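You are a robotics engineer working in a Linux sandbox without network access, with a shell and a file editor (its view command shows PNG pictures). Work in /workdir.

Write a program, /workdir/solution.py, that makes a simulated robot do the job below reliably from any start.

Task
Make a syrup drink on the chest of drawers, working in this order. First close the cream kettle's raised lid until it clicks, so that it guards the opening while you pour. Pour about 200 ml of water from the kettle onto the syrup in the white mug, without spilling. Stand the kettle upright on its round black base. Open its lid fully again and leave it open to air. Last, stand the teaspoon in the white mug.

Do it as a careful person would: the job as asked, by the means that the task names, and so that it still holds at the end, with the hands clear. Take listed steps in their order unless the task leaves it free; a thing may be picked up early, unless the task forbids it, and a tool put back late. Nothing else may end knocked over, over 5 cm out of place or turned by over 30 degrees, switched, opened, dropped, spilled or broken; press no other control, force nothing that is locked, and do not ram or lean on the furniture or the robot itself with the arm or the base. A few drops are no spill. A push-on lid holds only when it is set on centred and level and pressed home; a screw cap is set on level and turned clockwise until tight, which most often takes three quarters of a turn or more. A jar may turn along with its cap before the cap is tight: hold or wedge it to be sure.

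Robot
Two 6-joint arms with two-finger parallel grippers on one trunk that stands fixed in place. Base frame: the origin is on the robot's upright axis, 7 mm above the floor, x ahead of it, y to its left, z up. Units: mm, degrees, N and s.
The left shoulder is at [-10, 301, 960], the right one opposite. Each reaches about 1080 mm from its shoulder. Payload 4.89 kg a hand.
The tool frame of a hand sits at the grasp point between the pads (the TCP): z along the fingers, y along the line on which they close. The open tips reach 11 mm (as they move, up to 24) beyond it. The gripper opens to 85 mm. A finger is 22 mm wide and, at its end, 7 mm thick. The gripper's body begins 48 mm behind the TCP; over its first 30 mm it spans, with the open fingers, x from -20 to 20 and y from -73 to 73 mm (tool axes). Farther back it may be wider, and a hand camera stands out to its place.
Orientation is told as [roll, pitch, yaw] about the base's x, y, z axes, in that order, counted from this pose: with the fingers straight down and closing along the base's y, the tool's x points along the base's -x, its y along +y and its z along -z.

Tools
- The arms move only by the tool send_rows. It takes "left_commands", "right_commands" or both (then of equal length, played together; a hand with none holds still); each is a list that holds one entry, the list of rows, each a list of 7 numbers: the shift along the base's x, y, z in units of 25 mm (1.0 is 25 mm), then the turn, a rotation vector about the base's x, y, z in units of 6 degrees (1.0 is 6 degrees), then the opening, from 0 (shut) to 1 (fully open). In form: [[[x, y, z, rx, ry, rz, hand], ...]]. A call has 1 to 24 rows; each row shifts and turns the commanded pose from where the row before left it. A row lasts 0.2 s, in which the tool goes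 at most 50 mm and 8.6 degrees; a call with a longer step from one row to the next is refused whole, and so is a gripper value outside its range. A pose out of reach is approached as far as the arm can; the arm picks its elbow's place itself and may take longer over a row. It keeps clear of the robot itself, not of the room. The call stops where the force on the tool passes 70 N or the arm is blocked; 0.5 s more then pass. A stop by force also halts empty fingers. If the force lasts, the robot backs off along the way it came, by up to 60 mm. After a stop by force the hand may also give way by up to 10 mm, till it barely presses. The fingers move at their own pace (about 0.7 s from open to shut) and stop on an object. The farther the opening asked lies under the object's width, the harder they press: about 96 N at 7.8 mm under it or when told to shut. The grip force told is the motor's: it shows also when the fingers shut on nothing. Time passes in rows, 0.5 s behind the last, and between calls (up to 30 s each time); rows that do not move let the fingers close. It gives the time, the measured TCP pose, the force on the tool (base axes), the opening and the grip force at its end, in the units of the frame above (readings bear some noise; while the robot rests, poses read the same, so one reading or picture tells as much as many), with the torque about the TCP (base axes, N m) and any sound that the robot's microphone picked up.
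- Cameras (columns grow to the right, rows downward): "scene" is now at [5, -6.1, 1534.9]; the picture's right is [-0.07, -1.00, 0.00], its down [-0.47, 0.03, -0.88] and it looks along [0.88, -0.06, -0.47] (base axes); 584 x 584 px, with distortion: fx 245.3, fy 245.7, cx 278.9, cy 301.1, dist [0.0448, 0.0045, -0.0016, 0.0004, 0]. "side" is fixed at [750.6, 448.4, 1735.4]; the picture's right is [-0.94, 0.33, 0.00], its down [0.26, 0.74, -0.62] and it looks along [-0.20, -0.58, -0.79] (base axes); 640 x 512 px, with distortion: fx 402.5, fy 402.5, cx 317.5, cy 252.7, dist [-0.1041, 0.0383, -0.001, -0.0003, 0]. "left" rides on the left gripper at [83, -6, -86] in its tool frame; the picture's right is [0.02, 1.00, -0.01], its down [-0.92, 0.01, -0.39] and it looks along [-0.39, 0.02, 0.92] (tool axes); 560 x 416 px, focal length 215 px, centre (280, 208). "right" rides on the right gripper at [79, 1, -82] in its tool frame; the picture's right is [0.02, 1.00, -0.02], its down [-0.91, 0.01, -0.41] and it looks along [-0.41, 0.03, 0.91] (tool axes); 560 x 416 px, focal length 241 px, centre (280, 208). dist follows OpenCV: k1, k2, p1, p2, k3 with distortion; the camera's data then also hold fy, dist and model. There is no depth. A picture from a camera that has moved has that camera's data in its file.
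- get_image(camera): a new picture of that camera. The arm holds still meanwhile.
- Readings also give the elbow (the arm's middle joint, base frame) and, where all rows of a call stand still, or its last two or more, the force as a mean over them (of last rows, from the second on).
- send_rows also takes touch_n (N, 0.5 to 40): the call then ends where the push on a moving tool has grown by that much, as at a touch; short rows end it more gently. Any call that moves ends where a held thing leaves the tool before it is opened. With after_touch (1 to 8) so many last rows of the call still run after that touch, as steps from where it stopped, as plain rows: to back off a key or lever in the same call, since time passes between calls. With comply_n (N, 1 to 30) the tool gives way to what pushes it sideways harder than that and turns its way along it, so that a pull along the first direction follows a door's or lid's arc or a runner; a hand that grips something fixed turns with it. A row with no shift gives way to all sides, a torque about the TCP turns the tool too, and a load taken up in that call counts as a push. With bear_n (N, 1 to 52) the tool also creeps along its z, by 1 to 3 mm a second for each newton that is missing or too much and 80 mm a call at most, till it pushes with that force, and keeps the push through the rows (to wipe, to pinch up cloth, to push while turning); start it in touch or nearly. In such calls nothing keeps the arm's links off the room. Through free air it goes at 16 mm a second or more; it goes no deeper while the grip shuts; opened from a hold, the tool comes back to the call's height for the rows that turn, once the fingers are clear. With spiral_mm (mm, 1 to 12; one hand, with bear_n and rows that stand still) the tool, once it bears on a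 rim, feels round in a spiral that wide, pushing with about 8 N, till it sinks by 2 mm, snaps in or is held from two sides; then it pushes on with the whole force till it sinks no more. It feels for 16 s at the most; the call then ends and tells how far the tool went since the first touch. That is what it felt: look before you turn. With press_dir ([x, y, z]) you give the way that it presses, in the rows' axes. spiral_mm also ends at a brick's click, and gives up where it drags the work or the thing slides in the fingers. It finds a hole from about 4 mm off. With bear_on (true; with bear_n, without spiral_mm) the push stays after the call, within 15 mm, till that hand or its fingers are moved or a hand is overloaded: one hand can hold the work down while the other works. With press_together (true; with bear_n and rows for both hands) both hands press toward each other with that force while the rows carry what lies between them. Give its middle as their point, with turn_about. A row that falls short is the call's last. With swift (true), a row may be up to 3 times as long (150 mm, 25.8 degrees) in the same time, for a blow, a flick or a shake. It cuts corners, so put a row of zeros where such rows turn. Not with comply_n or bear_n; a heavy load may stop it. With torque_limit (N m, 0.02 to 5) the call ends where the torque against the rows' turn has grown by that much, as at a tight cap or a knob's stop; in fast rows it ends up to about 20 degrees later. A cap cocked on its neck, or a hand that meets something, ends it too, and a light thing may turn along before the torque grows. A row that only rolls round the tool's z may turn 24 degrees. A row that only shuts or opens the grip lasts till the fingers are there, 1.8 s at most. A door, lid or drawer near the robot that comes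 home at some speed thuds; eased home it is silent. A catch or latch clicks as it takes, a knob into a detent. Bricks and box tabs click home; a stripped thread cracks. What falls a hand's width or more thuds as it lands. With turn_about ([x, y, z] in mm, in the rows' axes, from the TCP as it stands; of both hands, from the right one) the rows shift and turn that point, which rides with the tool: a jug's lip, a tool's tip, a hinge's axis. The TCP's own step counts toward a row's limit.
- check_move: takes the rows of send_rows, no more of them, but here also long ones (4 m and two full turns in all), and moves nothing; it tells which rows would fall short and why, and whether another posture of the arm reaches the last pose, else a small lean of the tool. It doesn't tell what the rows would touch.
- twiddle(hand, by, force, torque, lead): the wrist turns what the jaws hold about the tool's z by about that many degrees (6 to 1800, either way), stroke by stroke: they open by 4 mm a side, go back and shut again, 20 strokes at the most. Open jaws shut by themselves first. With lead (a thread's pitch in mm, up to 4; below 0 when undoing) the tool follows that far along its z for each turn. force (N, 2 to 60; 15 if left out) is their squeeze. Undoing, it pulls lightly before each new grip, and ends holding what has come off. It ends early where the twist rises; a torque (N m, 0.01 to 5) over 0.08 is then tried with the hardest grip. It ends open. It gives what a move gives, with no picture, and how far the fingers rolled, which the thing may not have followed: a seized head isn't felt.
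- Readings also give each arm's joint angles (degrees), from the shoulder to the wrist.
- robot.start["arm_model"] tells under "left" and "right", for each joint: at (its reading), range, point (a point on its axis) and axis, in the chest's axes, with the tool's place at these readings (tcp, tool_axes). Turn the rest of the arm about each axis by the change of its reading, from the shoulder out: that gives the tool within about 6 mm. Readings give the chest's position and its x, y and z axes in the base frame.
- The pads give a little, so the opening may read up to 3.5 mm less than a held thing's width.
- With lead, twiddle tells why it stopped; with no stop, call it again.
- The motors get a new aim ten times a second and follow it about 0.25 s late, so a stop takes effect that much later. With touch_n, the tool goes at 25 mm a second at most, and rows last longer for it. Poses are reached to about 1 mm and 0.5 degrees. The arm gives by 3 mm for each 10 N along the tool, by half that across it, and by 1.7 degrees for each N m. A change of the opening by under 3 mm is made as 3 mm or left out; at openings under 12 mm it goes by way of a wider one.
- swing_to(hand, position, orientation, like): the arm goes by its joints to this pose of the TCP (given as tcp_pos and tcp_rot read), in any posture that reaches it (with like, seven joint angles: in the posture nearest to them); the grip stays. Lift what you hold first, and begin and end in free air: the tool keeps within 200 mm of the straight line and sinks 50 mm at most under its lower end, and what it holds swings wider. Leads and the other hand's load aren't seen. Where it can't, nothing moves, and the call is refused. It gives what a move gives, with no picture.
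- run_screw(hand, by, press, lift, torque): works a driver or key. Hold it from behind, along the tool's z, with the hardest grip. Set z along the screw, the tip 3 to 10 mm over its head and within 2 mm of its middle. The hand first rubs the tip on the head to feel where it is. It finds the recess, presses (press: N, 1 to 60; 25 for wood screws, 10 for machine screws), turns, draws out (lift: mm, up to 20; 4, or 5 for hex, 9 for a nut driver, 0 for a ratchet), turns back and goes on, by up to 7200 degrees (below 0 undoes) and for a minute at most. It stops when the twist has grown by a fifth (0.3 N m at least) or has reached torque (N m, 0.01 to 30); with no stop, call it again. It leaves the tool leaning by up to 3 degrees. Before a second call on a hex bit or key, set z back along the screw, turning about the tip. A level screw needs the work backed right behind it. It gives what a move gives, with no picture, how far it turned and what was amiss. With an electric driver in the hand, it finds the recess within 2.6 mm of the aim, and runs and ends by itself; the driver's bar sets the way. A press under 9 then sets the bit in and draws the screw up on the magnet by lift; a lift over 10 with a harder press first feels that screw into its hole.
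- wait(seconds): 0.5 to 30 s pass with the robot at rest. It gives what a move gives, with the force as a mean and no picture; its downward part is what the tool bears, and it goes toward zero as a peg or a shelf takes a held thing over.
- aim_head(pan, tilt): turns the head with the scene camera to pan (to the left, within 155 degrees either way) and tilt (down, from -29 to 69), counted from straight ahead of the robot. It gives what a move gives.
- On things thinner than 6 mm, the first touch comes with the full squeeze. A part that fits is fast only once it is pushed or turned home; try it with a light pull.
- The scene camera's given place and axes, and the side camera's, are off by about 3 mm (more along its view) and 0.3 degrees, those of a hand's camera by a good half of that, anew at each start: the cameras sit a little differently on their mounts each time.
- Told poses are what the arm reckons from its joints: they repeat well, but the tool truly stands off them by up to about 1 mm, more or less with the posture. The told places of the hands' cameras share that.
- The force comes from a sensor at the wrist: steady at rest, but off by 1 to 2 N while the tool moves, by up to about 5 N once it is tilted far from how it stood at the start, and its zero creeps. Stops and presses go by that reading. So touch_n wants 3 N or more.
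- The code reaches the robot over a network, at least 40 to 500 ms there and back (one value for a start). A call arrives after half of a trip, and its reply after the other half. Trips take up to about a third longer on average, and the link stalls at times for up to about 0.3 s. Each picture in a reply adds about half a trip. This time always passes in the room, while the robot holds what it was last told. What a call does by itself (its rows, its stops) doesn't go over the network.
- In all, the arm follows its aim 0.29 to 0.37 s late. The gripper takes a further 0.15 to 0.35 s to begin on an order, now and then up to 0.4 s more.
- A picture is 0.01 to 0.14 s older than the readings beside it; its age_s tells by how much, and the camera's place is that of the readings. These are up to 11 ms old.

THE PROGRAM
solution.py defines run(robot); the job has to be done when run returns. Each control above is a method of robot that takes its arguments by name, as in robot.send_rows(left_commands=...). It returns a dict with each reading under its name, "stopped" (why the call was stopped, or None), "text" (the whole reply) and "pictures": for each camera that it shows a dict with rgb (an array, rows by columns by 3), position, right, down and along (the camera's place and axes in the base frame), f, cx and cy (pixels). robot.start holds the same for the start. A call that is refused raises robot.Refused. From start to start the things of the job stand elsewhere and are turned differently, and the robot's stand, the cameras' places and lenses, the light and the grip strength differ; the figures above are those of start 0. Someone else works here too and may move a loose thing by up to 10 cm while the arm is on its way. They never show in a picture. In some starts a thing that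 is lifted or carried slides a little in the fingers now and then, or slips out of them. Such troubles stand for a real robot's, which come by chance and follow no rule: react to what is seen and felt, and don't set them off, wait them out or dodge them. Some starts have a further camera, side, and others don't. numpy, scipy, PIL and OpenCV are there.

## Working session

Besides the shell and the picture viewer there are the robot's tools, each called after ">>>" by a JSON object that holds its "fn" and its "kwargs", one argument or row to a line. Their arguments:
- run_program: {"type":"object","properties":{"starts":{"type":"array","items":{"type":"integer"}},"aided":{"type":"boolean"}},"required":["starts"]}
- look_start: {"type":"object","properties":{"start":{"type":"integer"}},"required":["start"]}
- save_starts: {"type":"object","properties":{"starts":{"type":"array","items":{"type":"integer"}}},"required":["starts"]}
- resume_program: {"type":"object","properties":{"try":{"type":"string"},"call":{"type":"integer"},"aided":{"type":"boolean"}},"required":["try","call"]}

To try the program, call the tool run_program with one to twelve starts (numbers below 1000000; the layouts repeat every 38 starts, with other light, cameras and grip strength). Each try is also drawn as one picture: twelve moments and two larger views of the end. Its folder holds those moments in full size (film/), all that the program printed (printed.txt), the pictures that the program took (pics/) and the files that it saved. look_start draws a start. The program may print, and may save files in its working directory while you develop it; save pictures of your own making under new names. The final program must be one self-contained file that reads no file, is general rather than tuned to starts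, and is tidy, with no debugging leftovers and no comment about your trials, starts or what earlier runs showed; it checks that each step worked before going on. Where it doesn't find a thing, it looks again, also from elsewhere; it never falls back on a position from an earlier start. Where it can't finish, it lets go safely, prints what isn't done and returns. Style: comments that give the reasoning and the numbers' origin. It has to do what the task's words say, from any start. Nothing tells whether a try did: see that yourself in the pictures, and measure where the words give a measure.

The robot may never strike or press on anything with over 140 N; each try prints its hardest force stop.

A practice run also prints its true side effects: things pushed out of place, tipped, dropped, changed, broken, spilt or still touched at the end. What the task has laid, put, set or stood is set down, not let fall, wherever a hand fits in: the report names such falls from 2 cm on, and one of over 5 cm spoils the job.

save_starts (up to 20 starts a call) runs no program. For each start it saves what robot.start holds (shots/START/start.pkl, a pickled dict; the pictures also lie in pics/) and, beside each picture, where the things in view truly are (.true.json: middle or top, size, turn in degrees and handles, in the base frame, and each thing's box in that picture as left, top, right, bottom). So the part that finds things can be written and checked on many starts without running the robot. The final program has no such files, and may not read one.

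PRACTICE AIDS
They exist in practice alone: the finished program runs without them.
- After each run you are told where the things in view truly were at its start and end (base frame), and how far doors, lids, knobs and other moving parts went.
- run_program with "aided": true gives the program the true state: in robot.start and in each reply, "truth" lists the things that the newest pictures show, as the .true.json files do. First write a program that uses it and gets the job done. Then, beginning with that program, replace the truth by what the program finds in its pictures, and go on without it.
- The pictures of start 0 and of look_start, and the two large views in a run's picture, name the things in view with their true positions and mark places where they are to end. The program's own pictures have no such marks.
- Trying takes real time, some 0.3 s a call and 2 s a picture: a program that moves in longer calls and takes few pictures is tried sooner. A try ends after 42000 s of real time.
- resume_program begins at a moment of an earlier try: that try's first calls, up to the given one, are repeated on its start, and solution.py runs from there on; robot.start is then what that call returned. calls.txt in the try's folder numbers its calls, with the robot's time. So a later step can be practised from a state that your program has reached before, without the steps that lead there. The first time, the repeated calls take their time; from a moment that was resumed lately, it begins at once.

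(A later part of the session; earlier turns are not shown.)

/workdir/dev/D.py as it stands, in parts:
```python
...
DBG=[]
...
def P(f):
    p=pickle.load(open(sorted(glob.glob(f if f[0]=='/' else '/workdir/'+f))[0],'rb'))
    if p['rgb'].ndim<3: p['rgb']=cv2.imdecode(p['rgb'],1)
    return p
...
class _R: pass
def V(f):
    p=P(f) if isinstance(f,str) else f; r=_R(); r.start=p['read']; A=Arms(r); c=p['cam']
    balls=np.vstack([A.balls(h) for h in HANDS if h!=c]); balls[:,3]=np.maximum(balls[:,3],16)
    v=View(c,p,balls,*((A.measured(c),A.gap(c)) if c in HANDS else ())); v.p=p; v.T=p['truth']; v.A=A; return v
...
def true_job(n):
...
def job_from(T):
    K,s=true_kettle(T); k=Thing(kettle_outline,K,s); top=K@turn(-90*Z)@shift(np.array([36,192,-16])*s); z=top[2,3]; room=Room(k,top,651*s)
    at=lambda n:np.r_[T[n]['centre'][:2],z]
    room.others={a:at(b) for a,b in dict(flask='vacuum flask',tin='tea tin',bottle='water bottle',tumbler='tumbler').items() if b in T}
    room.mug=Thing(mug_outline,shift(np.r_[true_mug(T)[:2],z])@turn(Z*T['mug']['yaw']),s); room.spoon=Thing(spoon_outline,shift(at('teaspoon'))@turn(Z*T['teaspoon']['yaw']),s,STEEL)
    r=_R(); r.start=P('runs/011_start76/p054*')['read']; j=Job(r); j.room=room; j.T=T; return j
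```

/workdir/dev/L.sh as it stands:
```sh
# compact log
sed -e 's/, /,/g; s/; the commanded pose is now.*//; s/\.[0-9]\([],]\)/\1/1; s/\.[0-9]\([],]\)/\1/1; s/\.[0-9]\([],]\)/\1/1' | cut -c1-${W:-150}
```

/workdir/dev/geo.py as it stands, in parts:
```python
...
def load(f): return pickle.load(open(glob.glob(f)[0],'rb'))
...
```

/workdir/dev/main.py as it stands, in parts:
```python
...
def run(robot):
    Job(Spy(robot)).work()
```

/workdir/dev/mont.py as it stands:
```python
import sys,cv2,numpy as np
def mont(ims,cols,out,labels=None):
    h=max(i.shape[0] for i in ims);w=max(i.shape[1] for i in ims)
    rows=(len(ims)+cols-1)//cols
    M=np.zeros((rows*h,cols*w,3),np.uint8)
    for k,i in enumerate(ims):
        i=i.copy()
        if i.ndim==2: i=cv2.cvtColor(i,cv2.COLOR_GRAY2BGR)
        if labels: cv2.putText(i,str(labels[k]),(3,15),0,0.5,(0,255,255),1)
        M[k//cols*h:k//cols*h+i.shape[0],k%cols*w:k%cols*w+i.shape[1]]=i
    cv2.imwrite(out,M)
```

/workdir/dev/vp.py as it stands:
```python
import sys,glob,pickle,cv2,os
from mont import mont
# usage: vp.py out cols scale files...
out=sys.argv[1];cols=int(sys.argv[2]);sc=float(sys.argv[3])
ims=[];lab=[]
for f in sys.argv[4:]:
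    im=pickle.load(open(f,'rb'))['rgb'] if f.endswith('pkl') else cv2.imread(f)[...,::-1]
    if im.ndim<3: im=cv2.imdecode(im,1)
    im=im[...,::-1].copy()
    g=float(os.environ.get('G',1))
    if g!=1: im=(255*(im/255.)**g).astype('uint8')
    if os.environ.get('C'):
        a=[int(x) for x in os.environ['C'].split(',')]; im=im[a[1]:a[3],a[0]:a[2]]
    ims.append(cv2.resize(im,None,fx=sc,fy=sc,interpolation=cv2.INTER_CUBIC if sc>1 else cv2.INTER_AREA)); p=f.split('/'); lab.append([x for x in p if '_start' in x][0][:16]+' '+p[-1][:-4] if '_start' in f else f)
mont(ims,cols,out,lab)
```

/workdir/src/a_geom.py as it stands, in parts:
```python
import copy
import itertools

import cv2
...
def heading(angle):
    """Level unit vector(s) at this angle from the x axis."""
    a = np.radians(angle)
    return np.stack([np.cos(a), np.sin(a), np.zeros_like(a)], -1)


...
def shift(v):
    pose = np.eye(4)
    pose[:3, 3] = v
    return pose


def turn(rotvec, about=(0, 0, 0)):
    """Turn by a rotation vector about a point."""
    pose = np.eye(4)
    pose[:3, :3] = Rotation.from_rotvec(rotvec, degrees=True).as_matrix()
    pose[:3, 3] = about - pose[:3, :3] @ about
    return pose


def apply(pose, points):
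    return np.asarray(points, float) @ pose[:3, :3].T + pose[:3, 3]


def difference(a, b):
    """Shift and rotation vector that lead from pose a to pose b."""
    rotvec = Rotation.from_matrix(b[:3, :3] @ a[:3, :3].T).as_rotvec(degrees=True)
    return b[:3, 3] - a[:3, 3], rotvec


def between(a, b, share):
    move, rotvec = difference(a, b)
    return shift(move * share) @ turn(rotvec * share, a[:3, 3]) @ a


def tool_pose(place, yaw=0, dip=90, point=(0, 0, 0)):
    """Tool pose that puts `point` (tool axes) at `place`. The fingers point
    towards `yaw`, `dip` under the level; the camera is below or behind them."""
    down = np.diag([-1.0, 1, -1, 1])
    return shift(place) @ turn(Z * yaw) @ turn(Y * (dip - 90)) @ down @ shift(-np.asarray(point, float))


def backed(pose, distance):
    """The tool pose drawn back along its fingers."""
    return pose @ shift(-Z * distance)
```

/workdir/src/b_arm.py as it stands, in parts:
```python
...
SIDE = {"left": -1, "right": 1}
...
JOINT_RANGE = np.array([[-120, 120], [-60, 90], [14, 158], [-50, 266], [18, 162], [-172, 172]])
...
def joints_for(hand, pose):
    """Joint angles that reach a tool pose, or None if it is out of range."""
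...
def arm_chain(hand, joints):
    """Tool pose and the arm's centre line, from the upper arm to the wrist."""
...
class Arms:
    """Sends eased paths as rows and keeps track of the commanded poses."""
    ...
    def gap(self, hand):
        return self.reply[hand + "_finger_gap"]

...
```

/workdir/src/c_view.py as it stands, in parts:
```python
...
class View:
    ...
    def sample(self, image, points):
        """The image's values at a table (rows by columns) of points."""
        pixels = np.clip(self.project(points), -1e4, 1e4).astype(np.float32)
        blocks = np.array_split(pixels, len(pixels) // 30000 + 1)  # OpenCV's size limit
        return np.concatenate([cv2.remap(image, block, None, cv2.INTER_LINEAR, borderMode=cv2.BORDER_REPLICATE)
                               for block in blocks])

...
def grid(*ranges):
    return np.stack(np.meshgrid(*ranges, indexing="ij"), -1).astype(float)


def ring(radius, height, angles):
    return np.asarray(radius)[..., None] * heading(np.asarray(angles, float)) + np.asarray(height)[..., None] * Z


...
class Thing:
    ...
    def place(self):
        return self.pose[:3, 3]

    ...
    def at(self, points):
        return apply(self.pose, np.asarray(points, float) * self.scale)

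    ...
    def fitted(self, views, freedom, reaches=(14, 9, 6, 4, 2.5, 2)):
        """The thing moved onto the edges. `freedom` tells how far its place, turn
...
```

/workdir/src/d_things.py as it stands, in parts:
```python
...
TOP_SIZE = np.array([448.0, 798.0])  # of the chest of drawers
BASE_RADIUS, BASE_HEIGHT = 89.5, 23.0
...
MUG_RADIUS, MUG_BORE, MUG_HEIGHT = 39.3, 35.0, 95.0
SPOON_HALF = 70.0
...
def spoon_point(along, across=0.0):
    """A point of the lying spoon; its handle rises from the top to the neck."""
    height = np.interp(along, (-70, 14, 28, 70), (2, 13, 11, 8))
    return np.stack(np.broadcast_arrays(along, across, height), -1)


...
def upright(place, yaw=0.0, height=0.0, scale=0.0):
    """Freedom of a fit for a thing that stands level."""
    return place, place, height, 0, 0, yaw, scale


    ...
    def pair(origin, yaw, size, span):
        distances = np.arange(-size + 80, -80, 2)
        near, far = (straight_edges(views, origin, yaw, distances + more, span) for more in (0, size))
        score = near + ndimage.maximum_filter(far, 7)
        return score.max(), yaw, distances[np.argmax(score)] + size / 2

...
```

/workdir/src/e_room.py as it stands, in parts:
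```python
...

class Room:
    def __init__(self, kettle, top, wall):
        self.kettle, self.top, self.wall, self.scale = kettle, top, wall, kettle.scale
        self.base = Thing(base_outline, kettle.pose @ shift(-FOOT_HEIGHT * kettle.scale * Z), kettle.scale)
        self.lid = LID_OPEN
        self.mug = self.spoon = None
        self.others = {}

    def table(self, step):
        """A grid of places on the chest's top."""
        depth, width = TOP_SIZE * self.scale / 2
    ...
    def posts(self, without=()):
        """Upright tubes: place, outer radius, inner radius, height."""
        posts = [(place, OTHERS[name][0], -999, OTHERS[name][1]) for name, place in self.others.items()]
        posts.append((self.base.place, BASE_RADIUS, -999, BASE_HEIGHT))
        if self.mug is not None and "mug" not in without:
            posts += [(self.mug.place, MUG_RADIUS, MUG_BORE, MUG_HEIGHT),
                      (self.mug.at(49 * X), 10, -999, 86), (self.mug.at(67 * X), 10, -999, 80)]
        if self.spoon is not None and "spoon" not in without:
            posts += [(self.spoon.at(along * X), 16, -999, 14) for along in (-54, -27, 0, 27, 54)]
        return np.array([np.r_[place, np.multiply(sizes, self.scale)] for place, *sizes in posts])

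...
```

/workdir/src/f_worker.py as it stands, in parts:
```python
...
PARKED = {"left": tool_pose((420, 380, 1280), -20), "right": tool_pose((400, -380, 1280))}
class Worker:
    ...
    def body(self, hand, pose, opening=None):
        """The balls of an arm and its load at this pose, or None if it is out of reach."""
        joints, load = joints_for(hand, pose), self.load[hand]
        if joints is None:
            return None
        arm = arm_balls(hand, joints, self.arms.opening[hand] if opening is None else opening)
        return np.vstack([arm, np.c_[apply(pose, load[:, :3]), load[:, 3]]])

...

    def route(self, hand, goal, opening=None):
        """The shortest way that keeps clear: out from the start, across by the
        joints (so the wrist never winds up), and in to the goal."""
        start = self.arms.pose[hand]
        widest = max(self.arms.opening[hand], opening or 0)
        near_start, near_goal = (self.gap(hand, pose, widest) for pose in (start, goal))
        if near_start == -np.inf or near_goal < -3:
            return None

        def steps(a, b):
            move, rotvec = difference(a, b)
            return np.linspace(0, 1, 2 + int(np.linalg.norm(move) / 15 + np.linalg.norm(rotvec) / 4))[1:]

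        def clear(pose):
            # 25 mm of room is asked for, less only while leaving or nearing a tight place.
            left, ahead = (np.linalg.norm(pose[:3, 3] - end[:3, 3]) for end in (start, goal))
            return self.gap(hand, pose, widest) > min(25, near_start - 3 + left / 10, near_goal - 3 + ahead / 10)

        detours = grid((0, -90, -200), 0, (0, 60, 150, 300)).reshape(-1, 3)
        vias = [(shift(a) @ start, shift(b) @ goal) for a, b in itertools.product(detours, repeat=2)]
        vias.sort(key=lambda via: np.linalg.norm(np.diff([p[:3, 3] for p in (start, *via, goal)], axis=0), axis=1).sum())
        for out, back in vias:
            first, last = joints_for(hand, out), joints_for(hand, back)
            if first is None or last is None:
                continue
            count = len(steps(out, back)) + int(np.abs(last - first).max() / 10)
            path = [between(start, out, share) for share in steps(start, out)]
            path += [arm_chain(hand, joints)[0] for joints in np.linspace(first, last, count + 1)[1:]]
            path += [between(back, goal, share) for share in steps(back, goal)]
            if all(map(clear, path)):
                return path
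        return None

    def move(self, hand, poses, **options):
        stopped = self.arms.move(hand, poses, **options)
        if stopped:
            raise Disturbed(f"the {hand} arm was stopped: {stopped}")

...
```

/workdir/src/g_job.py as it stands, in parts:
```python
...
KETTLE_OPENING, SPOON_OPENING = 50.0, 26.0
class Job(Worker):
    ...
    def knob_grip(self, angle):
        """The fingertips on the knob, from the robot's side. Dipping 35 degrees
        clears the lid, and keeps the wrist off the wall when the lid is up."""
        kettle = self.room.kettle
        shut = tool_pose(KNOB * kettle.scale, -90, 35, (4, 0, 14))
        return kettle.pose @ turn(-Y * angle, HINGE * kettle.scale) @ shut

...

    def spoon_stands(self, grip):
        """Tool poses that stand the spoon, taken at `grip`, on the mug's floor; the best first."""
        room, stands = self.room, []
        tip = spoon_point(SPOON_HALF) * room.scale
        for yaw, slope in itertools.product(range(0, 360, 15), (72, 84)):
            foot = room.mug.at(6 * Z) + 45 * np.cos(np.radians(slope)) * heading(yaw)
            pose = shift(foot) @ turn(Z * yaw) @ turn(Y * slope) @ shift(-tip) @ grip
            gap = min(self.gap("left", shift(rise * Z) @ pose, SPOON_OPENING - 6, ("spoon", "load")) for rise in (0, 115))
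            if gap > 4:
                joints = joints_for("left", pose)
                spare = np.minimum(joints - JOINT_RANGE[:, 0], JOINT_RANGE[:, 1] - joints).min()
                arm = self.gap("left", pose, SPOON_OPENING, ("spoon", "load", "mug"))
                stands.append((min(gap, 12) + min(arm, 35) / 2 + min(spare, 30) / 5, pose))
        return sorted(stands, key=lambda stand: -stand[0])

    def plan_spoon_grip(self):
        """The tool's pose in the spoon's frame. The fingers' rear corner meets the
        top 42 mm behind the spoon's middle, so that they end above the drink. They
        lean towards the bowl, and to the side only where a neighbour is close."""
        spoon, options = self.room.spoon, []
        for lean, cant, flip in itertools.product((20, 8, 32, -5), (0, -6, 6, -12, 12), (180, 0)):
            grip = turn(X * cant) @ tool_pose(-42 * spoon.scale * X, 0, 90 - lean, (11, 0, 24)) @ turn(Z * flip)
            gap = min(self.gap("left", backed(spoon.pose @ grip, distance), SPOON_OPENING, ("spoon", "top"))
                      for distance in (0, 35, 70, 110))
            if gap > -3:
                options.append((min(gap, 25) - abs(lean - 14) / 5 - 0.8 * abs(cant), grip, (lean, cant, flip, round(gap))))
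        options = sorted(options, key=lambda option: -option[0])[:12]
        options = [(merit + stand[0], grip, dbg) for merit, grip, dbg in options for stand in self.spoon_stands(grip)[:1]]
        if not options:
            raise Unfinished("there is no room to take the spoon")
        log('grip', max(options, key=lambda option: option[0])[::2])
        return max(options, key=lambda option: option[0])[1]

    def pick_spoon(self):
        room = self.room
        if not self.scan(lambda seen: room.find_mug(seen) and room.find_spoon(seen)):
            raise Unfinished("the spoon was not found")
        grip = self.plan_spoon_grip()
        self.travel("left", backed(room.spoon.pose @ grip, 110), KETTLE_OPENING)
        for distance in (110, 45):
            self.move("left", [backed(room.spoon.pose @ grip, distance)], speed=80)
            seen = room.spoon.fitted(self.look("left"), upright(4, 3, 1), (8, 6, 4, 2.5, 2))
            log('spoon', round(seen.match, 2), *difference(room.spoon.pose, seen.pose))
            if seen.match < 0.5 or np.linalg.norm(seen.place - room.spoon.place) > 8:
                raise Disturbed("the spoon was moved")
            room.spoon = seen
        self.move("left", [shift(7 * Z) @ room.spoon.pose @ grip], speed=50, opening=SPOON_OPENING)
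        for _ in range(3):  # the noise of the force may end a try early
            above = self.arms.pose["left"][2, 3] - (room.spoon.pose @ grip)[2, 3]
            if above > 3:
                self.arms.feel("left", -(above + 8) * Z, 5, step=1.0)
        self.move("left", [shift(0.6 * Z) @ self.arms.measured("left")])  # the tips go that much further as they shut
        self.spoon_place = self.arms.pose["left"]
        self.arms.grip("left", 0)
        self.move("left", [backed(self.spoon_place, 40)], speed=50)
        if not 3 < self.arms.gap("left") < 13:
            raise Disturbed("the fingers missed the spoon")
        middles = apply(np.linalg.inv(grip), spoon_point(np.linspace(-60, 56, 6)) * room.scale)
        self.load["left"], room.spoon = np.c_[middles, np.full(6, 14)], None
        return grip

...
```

View /tmp/m.png

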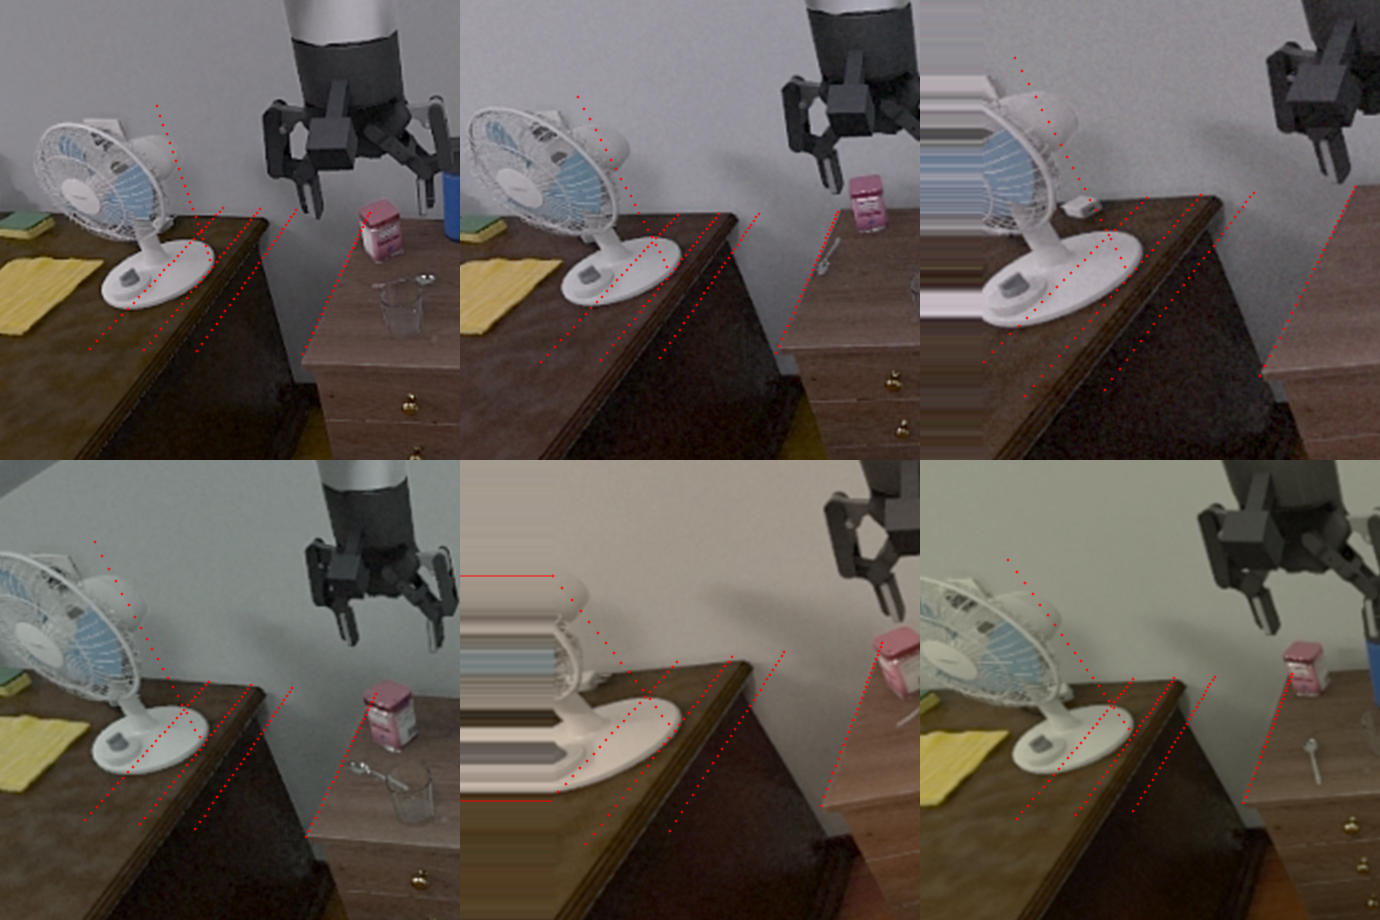

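```bash
cd /workdir && G=0.7 python3 dev/vp.py /tmp/m.png 4 0.7 $(for s in 77 82 95 96; do ls runs/011_start$s/p*left_stand* | tail -2; done)
```

```text
(no output)
```

View /tmp/m.png

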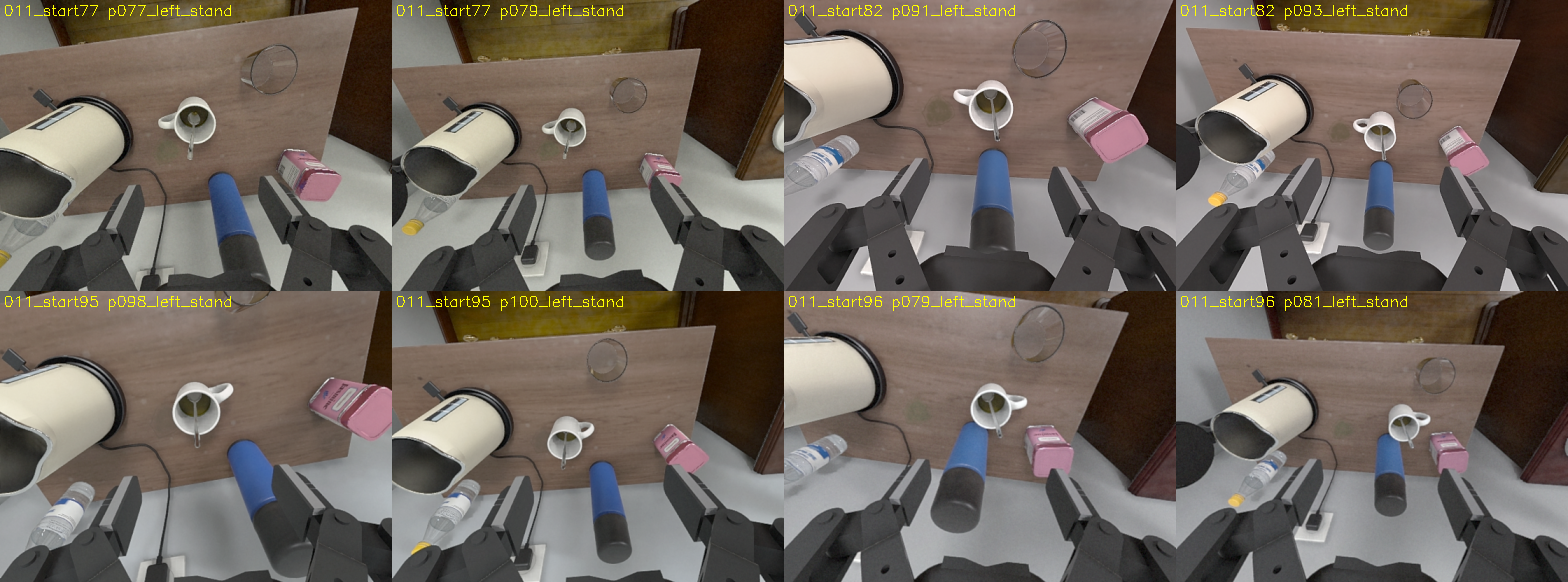

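```bash
cd /workdir && awk '/== open_lid/{c++} c>=1' runs/011_start92/log.txt | W=130 sh dev/L.sh | tail -32; cat > /tmp/a.py <<'E'
exec(open('/workdir/dev/D.py').read())
for s in (92,95,79):
    print(s); last=None
    for f in sorted(glob.glob(f'runs/011_start{s}/*.pkl')):
        p=P(f); t=p['truth']['kettle']
        cur=(t['centre'],t['yaw'],t.get('tilt'),p['truth']['kettle base']['centre'])
        if cur!=last: print('  ',f.split('/')[-1],*cur)
        last=cur
E
python3 /tmp/a.py
```

```text
== open_lid
  #31 52.9 r [710,-121,1054] F [-1.9,0.9,-0.2] g 50.0 0
take 0.9 [-4.5  0.2 -0. ]
  #35 55.9 r [759,-120,1020] F [-2.0,1.0,-0.1] g 50.0 0
  #36 57.8 r [759,-118,1021] F [-2.47,3.21,0.26] g 23.3 43
rests [16,15,16,15,11,17,16,19,8,17,14,16,3,16,3]
  #37 61.8 l [673,8,1159] F [-2.6,-0.3,-1.1] g 0.0 34
  #38 65.2 l [748,-17,1036] F [-4.5,-1.0,-1.2] g 0.0 35
  #39 67.1 l [750,-62,1007] F [-4.0,-0.6,-0.9] g 0.0 35
  #40 68.3 l [750,-61,1001] F [-4.2,0.6,4.7] g 0.0 35
  #41 69.4 l [750,-61,1001] F [-4.9,0.8,7.9] g 0.0 35
  #42 73.7 r [759,-126,1031] F [-2.0,5.7,-1.1] g 23.3 44
  #43 75.8 l [749,-16,1037] F [-4.0,-0.7,-1.8] g 0.0 35
  #44 81.3 l [665,153,1175] F [-0.2,-0.1,0.0] g 84.7 0
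  #45 85.1 r [759,-213,1064] F [-6.5,2.9,1.6] g 23.3 44
  #46 86.4 r [760,-214,1064] F [-7.4,2.5,1.0] g 23.3 43 stopped in row 2 (right hand): the force on the tool changed by as much as
  #47 88.2 r [761,-214,1064] F [-5.06,2.76,1.91] g 46.6 0
  #48 89.9 r [712,-249,1070] F [-3.9,3.2,2.4] g 46.6 0
  #49 91.6 r [715,-252,1067] F [-4.6,3.0,1.7] g 50.0 0
lid 82.5 0.91
== stand_spoon
  #51 94.2 r [715,-252,1067] F [-4.54,2.96,1.97] g 46.6 0
  #52 95.6 r [697,-264,1068] F [-4.0,3.2,2.2] g 46.6 0 the right forearm leant on something,up to 22 N stopped in row 4 (right han
92
   p004_left_surve.pkl [771.0, -161.0, 888.0] -89.0 0 [770.0, -130.0, 787.0]
   p032_left_open_.pkl [771.0, -161.0, 888.0] -90.0 0 [770.0, -130.0, 787.0]
   p050_right_open_.pkl [772.0, -166.0, 888.0] -90.0 0 [770.0, -130.0, 787.0]
95
   p004_left_surve.pkl [793.0, -125.0, 939.0] -83.0 0 [789.0, -93.0, 835.0]
   p033_left_open_.pkl [792.0, -125.0, 939.0] -83.0 0 [789.0, -93.0, 835.0]
   p051_right_open_.pkl [794.0, -128.0, 939.0] -83.0 0 [789.0, -93.0, 835.0]
79
   p004_left_surve.pkl [751.0, -196.0, 922.0] -88.0 0 [750.0, -164.0, 820.0]
   p051_right_open_.pkl [751.0, -198.0, 922.0] -88.0 0 [750.0, -164.0, 820.0]
```

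```bash
cd /workdir && cat > /tmp/a.py <<'E'
exec(open('/workdir/dev/D.py').read())
p=P('runs/011_start92/p050*'); j=job_from(p['truth']); r=_R(); r.start=p['read']; j.arms=Arms(r)
def wall(j,pose):
    b=j.body('right',pose,50)
    if b is None: return -99,None
    g=j.room.wall+apply(np.linalg.inv(j.room.top),b[:,:3])[:,1]-b[:,3]; return round(g.min()),len(b)-g.argmin()
pose=j.arms.pose['right']; print(j.room.scale,joints_for('right',pose),wall(j,pose),wall(j,backed(pose,21)),j.gap('right',pose,85), j.route('right',PARKED['right'],85) is None)
print(arm_chain('right',joints_for('right',backed(pose,21)))[1], wall(j,PARKED['right']), j.gap('right',PARKED['right'],85))
for n in range(38):
    j=true_job(n); print(n,[wall(j,backed(j.knob_grip(82),d))[0] for d in (0,60)],wall(j,PARKED['right'])[0],end=' | ')
E
python3 /tmp/a.py; cat runs/011_start92/printed.txt | head -5
```

```text
0.9771689497716894 [-13.7  31.6 116.9 231.3  40.7  78.3] (14, np.int64(9)) (4, np.int64(9)) 14.050849834267865 True
[array([ 300. , -348.8, 1328.6]), array([ 263.5, -477.7, 1328.6]), array([ 453.2, -531.6,  989.7]), array([ 489.8, -402.6,  989.7]), array([ 502.4, -406.2, 1088.8])] (55, np.int64(9)) 54.780709853487224
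0 [53, 27] 156 | 1 [61, 30] 63 | 2 [55, 28] 137 | 3 [61, 33] 112 | 4 [71, 45] 170 | 5 [75, 54] 186 | 6 [59, 32] 97 | 7 [50, 19] 66 | 8 [74, 48] 167 | 9 [57, 27] 75 | 10 [73, 47] 138 | 11 [67, 38] 129 | 12 [51, 22] 81 | 13 [68, 45] 178 | 14 [49, 19] 76 | 15 [65, 39] 160 | 16 [48, 17] 59 | 17 [49, 20] 96 | 18 [64, 34] 80 | 19 [66, 36] 98 | 20 [58, 30] 97 | 21 [60, 32] 106 | 22 [69, 41] 133 | 23 [55, 28] 122 | 24 [73, 48] 182 | 25 [64, 39] 138 | 26 [69, 40] 133 | 27 [59, 34] 151 | 28 [65, 36] 94 | 29 [63, 37] 142 | 30 [64, 39] 139 | 31 [59, 29] 94 | 32 [57, 31] 138 | 33 [71, 44] 147 | 34 [69, 47] 180 | 35 [61, 32] 124 | 36 [69, 40] 126 | 37 [64, 33] 83 | Not done: stand the spoon in the mug (the right arm has no clear way).
Traceback (most recent call last):
  File "solution.py", line 1470, in work
    self.insist(steps[0][0])
    ~~~~~~~~~~~^^^^^^^^^^^^^
```

```bash
cd /workdir && python3 - <<'E'
import re
f='src/f_worker.py'; s=open(f).read()
a=s.index('    def route('); b=s.index('    def move(self')
s=s[:a]+'''    def route(self, hand, goal, opening=None):
        """The shortest way that keeps clear: out from the start, across, and in to the goal."""
        start = self.arms.pose[hand]
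        widest = max(self.arms.opening[hand], opening or 0)
        near_start, near_goal = (self.gap(hand, pose, widest) for pose in (start, goal))
        if near_start == -np.inf or near_goal < -3:
            return None

        def line(a, b):
            move, rotvec = difference(a, b)
            count = 2 + int(np.linalg.norm(move) / 15 + np.linalg.norm(rotvec) / 4)
            return [between(a, b, share) for share in np.linspace(0, 1, count)]

        def clear(pose):
            # 25 mm of room is asked for, less only while leaving or nearing a tight place.
            left, ahead = (np.linalg.norm(pose[:3, 3] - end[:3, 3]) for end in (start, goal))
            return self.gap(hand, pose, widest) > min(25, near_start - 3 + left / 25, near_goal - 3 + ahead / 25)

        detours = [shift(detour) for detour in grid((0, -90, -200), (0, 100 * SIDE[hand]), (0, 60, 150, 300)).reshape(-1, 3)]
        outs = [leg for leg in (line(start, detour @ start) for detour in detours) if all(map(clear, leg))]
        ins = [leg for leg in (line(detour @ goal, goal) for detour in detours) if all(map(clear, leg))]
        for out, back in sorted(itertools.product(outs, ins), key=lambda legs: length(legs[0] + legs[1])):
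            # Across, the tool turns as the joints take it, so that the wrist never winds
            # up. Where the arm can, the fingers still keep to the straight line.
            first, last = joints_for(hand, out[-1]), joints_for(hand, back[0])
            count = len(line(out[-1], back[0])) + int(np.abs(last - first).max() / 10)
            bowed = np.array([arm_chain(hand, joints)[0] for joints in np.linspace(first, last, count)])
            straight = bowed.copy()
            straight[:, :3, 3] = np.linspace(out[-1][:3, 3], back[0][:3, 3], count)
            for across in (straight, bowed):
                if all(map(clear, across)):
                    return [*out, *across, *back]
        return None

'''+s[b:]
open(f,'w').write(s)
f='src/a_geom.py'; s=open(f).read()
s=s.replace('''def tool_pose(''','''def length(poses):
    return np.linalg.norm(np.diff([pose[:3, 3] for pose in poses], axis=0), axis=1).sum()


def tool_pose(''')
open(f,'w').write(s)
f='src/e_room.py'; s=open(f).read()
s=s.replace('''        self.mug = self.spoon = None
''','''        self.mug = self.spoon = None
        self.level = 0.0  # of the drink in the mug
''')
s=s.replace('''        posts.append((self.base.place, BASE_RADIUS, -999, BASE_HEIGHT))
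''','''        posts.append((self.base.place, BASE_RADIUS, SOLID, BASE_HEIGHT))
        posts.append((apply(self.top, (-30, 820 * self.scale, 0)), 200, SOLID, 420))  # the fan on the desk at the left
''').replace('-999','SOLID')
s=s.replace('''MUG_BORE, MUG_HEIGHT),
''','''MUG_BORE, MUG_HEIGHT), (self.mug.place, MUG_BORE, SOLID, self.level),
''')
s=s.replace('''

class Room:''','''SOLID = -np.inf  # the inner radius of a post that has no bore


class Room:''').replace("213)}\nSOLID","213)}\nSOLID").replace("213)}SOLID","213)}\nSOLID")
open(f,'w').write(s)
E
sed -n 1,45p src/e_room.py
cat > /tmp/a.py <<'E'
exec(open('/workdir/dev/D.py').read())
p=P('runs/011_start92/p050*'); j=job_from(p['truth']); r=_R(); r.start=p['read']; j.arms=Arms(r)
t=time.time(); w=j.route('right',PARKED['right'],85); print(w and length(w), time.time()-t)
t=time.time(); [j.gap('right',PARKED['right'],85) for _ in range(100)]; print((time.time()-t)*10,'ms')
import cProfile; cProfile.run("[j.gap('right',PARKED['right'],85) for _ in range(300)]",'/tmp/pr'); import pstats; pstats.Stats('/tmp/pr').sort_stats('cumtime').print_stats(9)
E
python3 /tmp/a.py | cut -c1-130 | grep -v '^$'
```

```text
# ---------------------------------------------------------------------------
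# The workplace as it was last seen, and the room that is left in it.
# ---------------------------------------------------------------------------

# Radius and height of what else stands on the chest.
OTHERS = {"flask": (39, 266), "tin": (55, 117), "bottle": (34, 215), "tumbler": (41, 93)}
# Colour, radius, lower and upper end of the part by which each is found.
COLOURED = {"flask": (BLUE, 37, 8, 160), "tin": (PINK, 44, 0, 114), "bottle": (YELLOW, 15, 200, 213)}
SOLID = -np.inf  # the inner radius of a post that has no bore


class Room:
    def __init__(self, kettle, top, wall):
        self.kettle, self.top, self.wall, self.scale = kettle, top, wall, kettle.scale
        self.base = Thing(base_outline, kettle.pose @ shift(-FOOT_HEIGHT * kettle.scale * Z), kettle.scale)
        self.lid = LID_OPEN
        self.mug = self.spoon = None
        self.level = 0.0  # of the drink in the mug
        self.others = {}

    def table(self, step):
        """A grid of places on the chest's top."""
        depth, width = TOP_SIZE * self.scale / 2
        return apply(self.top, grid(np.arange(-depth, depth, step), np.arange(-width, width, step), 0)[:, :, 0])

    def places(self, step):
        return self.table(step).reshape(-1, 3)

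    def posts(self, without=()):
        """Upright tubes: place, outer radius, inner radius, height."""
        posts = [(place, OTHERS[name][0], SOLID, OTHERS[name][1]) for name, place in self.others.items()]
        posts.append((self.base.place, BASE_RADIUS, SOLID, BASE_HEIGHT))
        posts.append((apply(self.top, (-30, 820 * self.scale, 0)), 200, SOLID, 420))  # the fan on the desk at the left
        if self.mug is not None and "mug" not in without:
            posts += [(self.mug.place, MUG_RADIUS, MUG_BORE, MUG_HEIGHT), (self.mug.place, MUG_BORE, SOLID, self.level),
                      (self.mug.at(49 * X), 10, SOLID, 86), (self.mug.at(67 * X), 10, SOLID, 80)]
        if self.spoon is not None and "spoon" not in without:
            posts += [(self.spoon.at(along * X), 16, SOLID, 14) for along in (-54, -27, 0, 27, 54)]
        return np.array([np.r_[place, np.multiply(sizes, self.scale)] for place, *sizes in posts])

    def offsets(self, balls, without):
        """How far the middle of each ball lies beside and above each post."""
        posts = self.posts(without)
        apart = np.linalg.norm(balls[:, None, :2] - posts[:, :2], axis=2)
        return np.maximum(apart - posts[:, 3], posts[:, 4] - apart), balls[:, 2:3] - posts[:, 2] - posts[:, 5]
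400.7220607852779 0.9080400466918945
1.7373371124267578 ms
Mon Jan  4 21:29:31 2027    /tmp/pr
         661503 function calls in 0.703 seconds
   Ordered by: cumulative time
   List reduced from 139 to 9 due to restriction <9>
   ncalls  tottime  percall  cumtime  percall filename:lineno(function)
        1    0.000    0.000    0.703    0.703 {built-in method builtins.exec}
        1    0.000    0.000    0.703    0.703 <string>:1(<module>)
      300    0.001    0.000    0.703    0.002 /workdir/src/f_worker.py:33(gap)
      300    0.007    0.000    0.400    0.001 /workdir/src/e_room.py:47(gap)
      600    0.107    0.000    0.271    0.000 /workdir/src/b_arm.py:78(ball_gap)
      600    0.013    0.000    0.196    0.000 /workdir/src/b_arm.py:58(arm_balls)
      300    0.002    0.000    0.163    0.001 /workdir/src/f_worker.py:25(body)
     5400    0.121    0.000    0.121    0.000 {method 'reduce' of 'numpy.ufunc' objects}
```

```bash
cd /workdir && python3 - <<'E'
f='src/f_worker.py'; s=open(f).read()
a=s.index('        detours = ['); b=s.index('            # Across, the tool')
s=s[:a]+'''        detours = grid((0, -90, -200), (0, 100 * SIDE[hand]), (0, 60, 150, 300)).reshape(-1, 3)
        legs = [[line(end, shift(detour) @ end) for detour in detours] for end in (start, goal)]
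        free = functools.cache(lambda end, detour: all(map(clear, legs[end][detour])))
        pairs = itertools.product(range(len(detours)), repeat=2)
        for i, k in sorted(pairs, key=lambda pair: length(legs[0][pair[0]] + legs[1][pair[1]][::-1])):
            if not (free(0, i) and free(1, k)):
                continue
            out, back = legs[0][i], legs[1][k][::-1]
'''+s[b:]
open(f,'w').write(s)
f='src/a_geom.py'; s=open(f).read()
s=s.replace('import copy\n','import copy\nimport functools\n'); open(f,'w').write(s)

f='src/g_job.py'; s=open(f).read()
a=s.index('    def spoon_stands('); b=s.index('    def pick_spoon(')
s=s[:a]+'''    def spoon_stands(self, grip):
        """Ways to stand the spoon, taken at `grip`, on the mug's floor, the best
        first: merit, tool pose with the tip over the mug's middle, final pose."""
        room, stands = self.room, []
        tip = spoon_point(SPOON_HALF) * room.scale
        for yaw, slope in itertools.product(range(0, 360, 15), (62, 72, 84)):
            held = turn(Z * yaw) @ turn(Y * slope) @ shift(-tip) @ grip
            over = shift(room.mug.at(MUG_HEIGHT * Z) + 15 * Z) @ held
            final = shift(room.mug.at(6 * Z) + 50 * np.cos(np.radians(slope)) * heading(yaw)) @ held
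            gap = min(self.gap("left", pose, SPOON_OPENING, ("spoon", "load")) for pose in (over, final, backed(final, 60)))
            if gap > 4:
                joints = joints_for("left", final)
                spare = np.minimum(joints - JOINT_RANGE[:, 0], JOINT_RANGE[:, 1] - joints).min()
                arm = self.gap("left", final, SPOON_OPENING, ("spoon", "load", "mug"))
                stands.append((min(gap, 10) + min(arm, 35) / 2 + min(spare, 30) / 5 - abs(slope - 72) / 5, over, final))
        return sorted(stands, key=lambda stand: -stand[0])

    def grip_gap(self, pose):
        return min(self.gap("left", backed(pose, distance), SPOON_OPENING, ("spoon", "top", "load"))
                   for distance in (0, 30, 60, 90))

    def spoon_grips(self, spoon_pose, alongs, cants=(0,)):
        """Tool poses in the spoon's frame, with their merits, the best first. The
        fingers' lowest corner meets the top at one of `alongs`. They lean along
        the spoon as far as its neighbours make them."""
        grips = []
        for along, lean, cant, flip in itertools.product(alongs, range(-34, 51, 12), cants, (180, 0)):
            corner = (11 * np.sign(lean), 0, 24)
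            grip = turn(X * cant) @ tool_pose(along * self.room.scale * X, 0, 90 - lean, corner) @ turn(Z * flip)
            gap = self.grip_gap(spoon_pose @ grip)
            if gap > -3:
                grips.append((min(gap, 20) - abs(lean - 14) / 10 - abs(cant) / 2, grip))
        return sorted(grips, key=lambda option: -option[0])

    def plan_spoon_grip(self, spoon_pose):
        """A grip far enough up the handle for the fingers to end above the drink, or None."""
        options = []
        for merit, grip in self.spoon_grips(spoon_pose, (-36,)):
            if merit > 4 and len(options) < 5:
                options += [(merit + stand[0] / 2, grip) for stand in self.spoon_stands(grip)[:1]]
        return max(options, key=lambda option: option[0])[1] if options else None

'''+s[b:]
open(f,'w').write(s)
E
cat > /tmp/a.py <<'E'
exec(open('/workdir/dev/D.py').read())
seen=pickle.load(open('/tmp/seen.pkl','rb'))
T=P('runs/011_start80/p054*')['truth']; T['tea tin']=T['lid']; seen[80]=T
seen={n%38:T for n,T in seen.items()}; pickle.dump(seen,open('/workdir/dev/layouts.pkl','wb'))
rng=np.random.default_rng(int(sys.argv[1]))
def desc(g): return (round(np.degrees(np.arcsin(g[0,2]))),'flip' if g[1,1]<0 else '')
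for n,T in sorted(seen.items()):
  for rep in range(int(sys.argv[1]),4+int(sys.argv[1])):
    j=job_from(T); R=j.room; R.level=11+200e3/np.pi/35**2/R.scale**3; sp=R.spoon; p0=sp.pose
    while rep:
        sp.pose=shift(rng.uniform(40,100)*heading(rng.uniform(0,360)))@p0@turn(Z*rng.uniform(0,360))
        b=np.c_[sp.at(spoon_point(np.linspace(-70,70,8))),np.zeros(8)]; q=abs(apply(np.linalg.inv(R.top),b[:,:3])).max(0)
        if R.gap(b,('spoon','top'))>22 and (q[:2]<TOP_SIZE/2*R.scale).all(): break
    t=time.time(); g=j.plan_spoon_grip(sp.pose)
    if g is None:
        o=j.spoon_grips(sp.pose,(-36,-16))+j.spoon_grips(sp.pose,(2,),(0,-12,12)); print(n,rep,'INDIRECT',sp.place,round(sp.yaw),o and round(max(x[0] for x in o)))
    elif not rep: print(n,desc(g),round(j.grip_gap(sp.pose@g)),round(j.spoon_stands(g)[0][0]),round(time.time()-t,1))
E
python3 /tmp/a.py 0 & python3 /tmp/a.py 1 > /tmp/o1; wait; cat /tmp/o1
```

```text
0 0 INDIRECT [830.  129.  770.4] -89 6
0 2 INDIRECT [845.9  91.2 770.4] -120 20
1 (14, 'flip') 64 32 1.8
1 3 INDIRECT [731.4 391.9 820.8] 135 15
3 (38, 'flip') 19 34 2.8
3 2 INDIRECT [827.7 333.3 808. ] 114 -1
4 0 INDIRECT [866.  325.  809.7] 176 20
5 (14, 'flip') 97 32 1.5
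6 (26, 'flip') 128 34 1.9
6 2 INDIRECT [675.1 338.1 801. ] -111 11
9 (14, 'flip') 14 31 1.6
9 2 INDIRECT [737.2 273.3 810. ] 49 18
9 3 INDIRECT [752.7 318.  810. ] -29 19
12 (-10, 'flip') 31 13 0.9
16 (14, 'flip') 10 32 0.9
16 2 INDIRECT [693.9 340.4 776.4] 143 -1
17 (26, 'flip') 67 33 1.5
18 (26, 'flip') 20 34 1.6
18 3 INDIRECT [746.4 355.6 804.7] -176 19
19 (-10, '') 24 17 0.4
20 (26, 'flip') 37 34 1.8
24 (38, 'flip') 20 34 1.4
24 3 INDIRECT [835.8 139.7 820.7] -49 7
26 (2, 'flip') 21 24 1.0
26 1 INDIRECT [721.9 222.9 826.6] -169 15
0 1 INDIRECT [897.3 107.3 770.4] -37 -2
0 2 INDIRECT [830.9  87.4 770.4] 105 20
0 4 INDIRECT [860.1 176.9 770.4] -100 -5
1 2 INDIRECT [681.4 397.1 820.8] 159 15
3 3 INDIRECT [831.4 293.  808. ] 172 15
16 3 INDIRECT [688.3 371.9 776.4] 105 19
18 1 INDIRECT [878.8 284.2 804.7] -132 9
18 2 INDIRECT [753.6 342.7 804.7] 147 13
18 3 INDIRECT [840.6 254.4 804.7] 118 19
19 3 INDIRECT [690.1 326.5 822.7] 104 19
20 4 INDIRECT [659.9 111.8 806. ] 141 10
24 1 INDIRECT [829.1 141.  820.7] -177 15
26 1 INDIRECT [772.1 244.7 826.6] 147 13
26 3 INDIRECT [784.7 256.8 826.6] -175 4
```

```bash
cd /workdir && cat >> src/d_things.py <<'E'

def spoon_in_mug(view, mug):
    """Whether, seen from above, a narrow streak runs from inside the mug out over its rim."""
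    yaw, skew, slope, out = np.moveaxis(grid(np.arange(0, 360, 3), (-20, 0, 20), (57, 68), np.linspace(-14, 12, 12)), -1, 0)
    line = ring(MUG_BORE, MUG_HEIGHT + 3, yaw) + ring(out, out * np.tan(np.radians(slope)), yaw + skew)
    middle, left, right = (view.sample(view.tone, mug.at(line + side * heading(yaw + skew + 90)).reshape(-1, 12, 3))
                           for side in (0, -9, 9))
    contrast = np.minimum(np.linalg.norm(middle - left, axis=2), np.linalg.norm(middle - right, axis=2))
    streak = np.clip(contrast - 0.5 * np.linalg.norm(left - right, axis=2), 0, 0.4).mean(axis=1)
    DBG.append(streak.max())
    return streak.max() > 0.17

E
python3 - <<'E'
s=open('/workdir/src/d_things.py').read()
import re
s=re.sub(r'\n{4,}','\n\n\n',s); open('/workdir/src/d_things.py','w').write(s.rstrip('\n')+'\n\n\n')
E
cat > /tmp/a.py <<'E'
exec(open('/workdir/dev/D.py').read())
for s in (77,82,95,96):
    fs=sorted(glob.glob(f'/workdir/runs/011_start{s}/p*left_stand*')); o=[]
    for f in fs[:2]+fs[-2:]:
        v=V(f); m=job_from(v.T).room.mug.fitted([v],upright(6)); spoon_in_mug(v,m); o.append(round(float(DBG[-1]),2))
    print(s,o)
E
python3 /tmp/a.py
```

```text
77 [0.27, 0.31, 0.27, 0.35]
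82 [0.22, 0.3, 0.35, 0.4]
95 [0.38, 0.31, 0.28, 0.39]
96 [0.4, 0.38, 0.25, 0.37]
```

```bash
cd /workdir && cat > /tmp/a.py <<'E'
exec(open('/workdir/dev/D.py').read())
ims=[]
for s in (77,82,95,96):
    fs=sorted(glob.glob(f'/workdir/runs/011_start{s}/p*left_stand*')); o=[]
    for f in fs[1:2]+fs[-2:]:
        v=V(f); m=job_from(v.T).room.mug.fitted([v],upright(6))
        r,a=np.moveaxis(grid(np.arange(5,80,.5),np.arange(0,360,1)),-1,0)
        ims.append(np.clip(np.exp(v.sample(v.tone,m.place+ring(r,95,a+180)*m.scale))[...,::-1],0,255).astype('uint8'))
mont(ims,3,'/tmp/m.png',['']*12)
E
python3 /tmp/a.py
```

```text
(no output)
```

View /tmp/m.png

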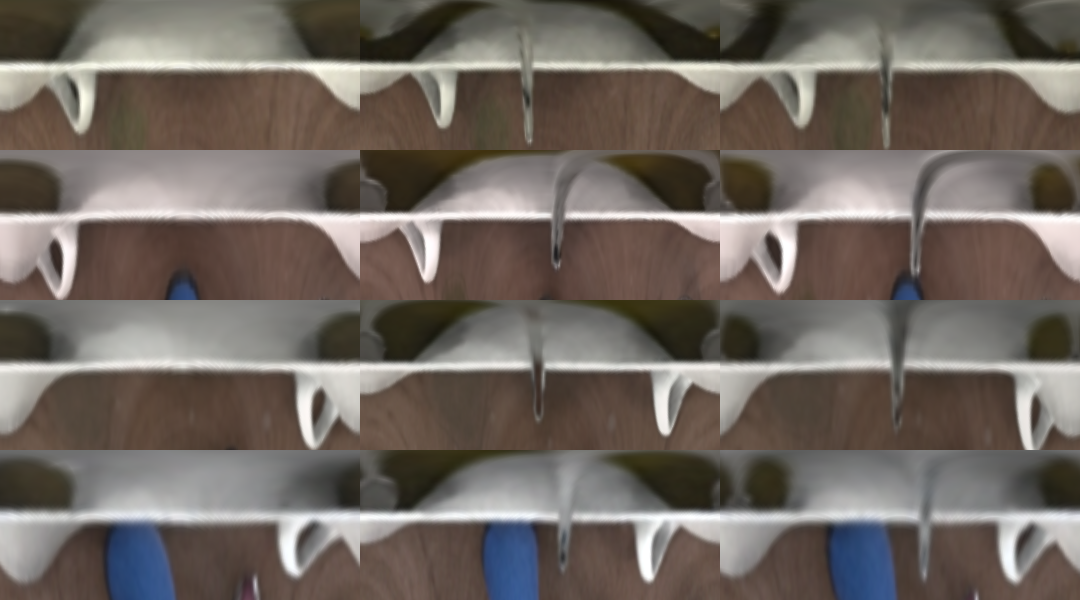

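```bash
cd /workdir && python3 - <<'E'
f='/workdir/src/d_things.py'; s=open(f).read()
s=s[:s.index('def spoon_in_mug')]+'''def spoon_in_mug(view, mug):
    """Whether the spoon's handle, 12 degrees of the rim wide, cuts a dark notch in the white ring."""
    angle, radius = np.moveaxis(grid(np.arange(0, 360, 2), np.arange(33, 41.5, 0.5)), -1, 0)
    rim = np.sort(view.sample(view.light, mug.at(ring(radius, MUG_HEIGHT, angle))), axis=1)[:, -6:].mean(axis=1)
    notch = np.minimum(np.roll(rim, 7), np.roll(rim, -7)) - ndimage.uniform_filter1d(rim, 2, mode="wrap")
    DBG.append(notch.max())
    return notch.max() > 0.1


'''
open(f,'w').write(s)
E
cat > /tmp/a.py <<'E'
exec(open('/workdir/dev/D.py').read())
for s in (77,82,95,96,76,79,80):
    fs=sorted(glob.glob(f'/workdir/runs/011_start{s}/p*left_stand*')); o=[]
    for f in fs[:2]+(fs[-2:] if s not in (76,79,80) else []):
        v=V(f); m=job_from(v.T).room.mug.fitted([v],upright(6)); spoon_in_mug(v,m); o.append(round(float(DBG[-1]),2))
    print(s,o)
E
python3 /tmp/a.py
```

```text
77 [0.07, 0.08, 0.42, 0.68]
82 [0.06, 0.06, 0.76, 0.89]
95 [0.07, 0.06, 0.85, 0.77]
96 [0.04, 0.1, 0.3, 0.45]
76 [0.04, 0.1]
79 [0.05, 0.05]
80 [0.06, 0.03]
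```

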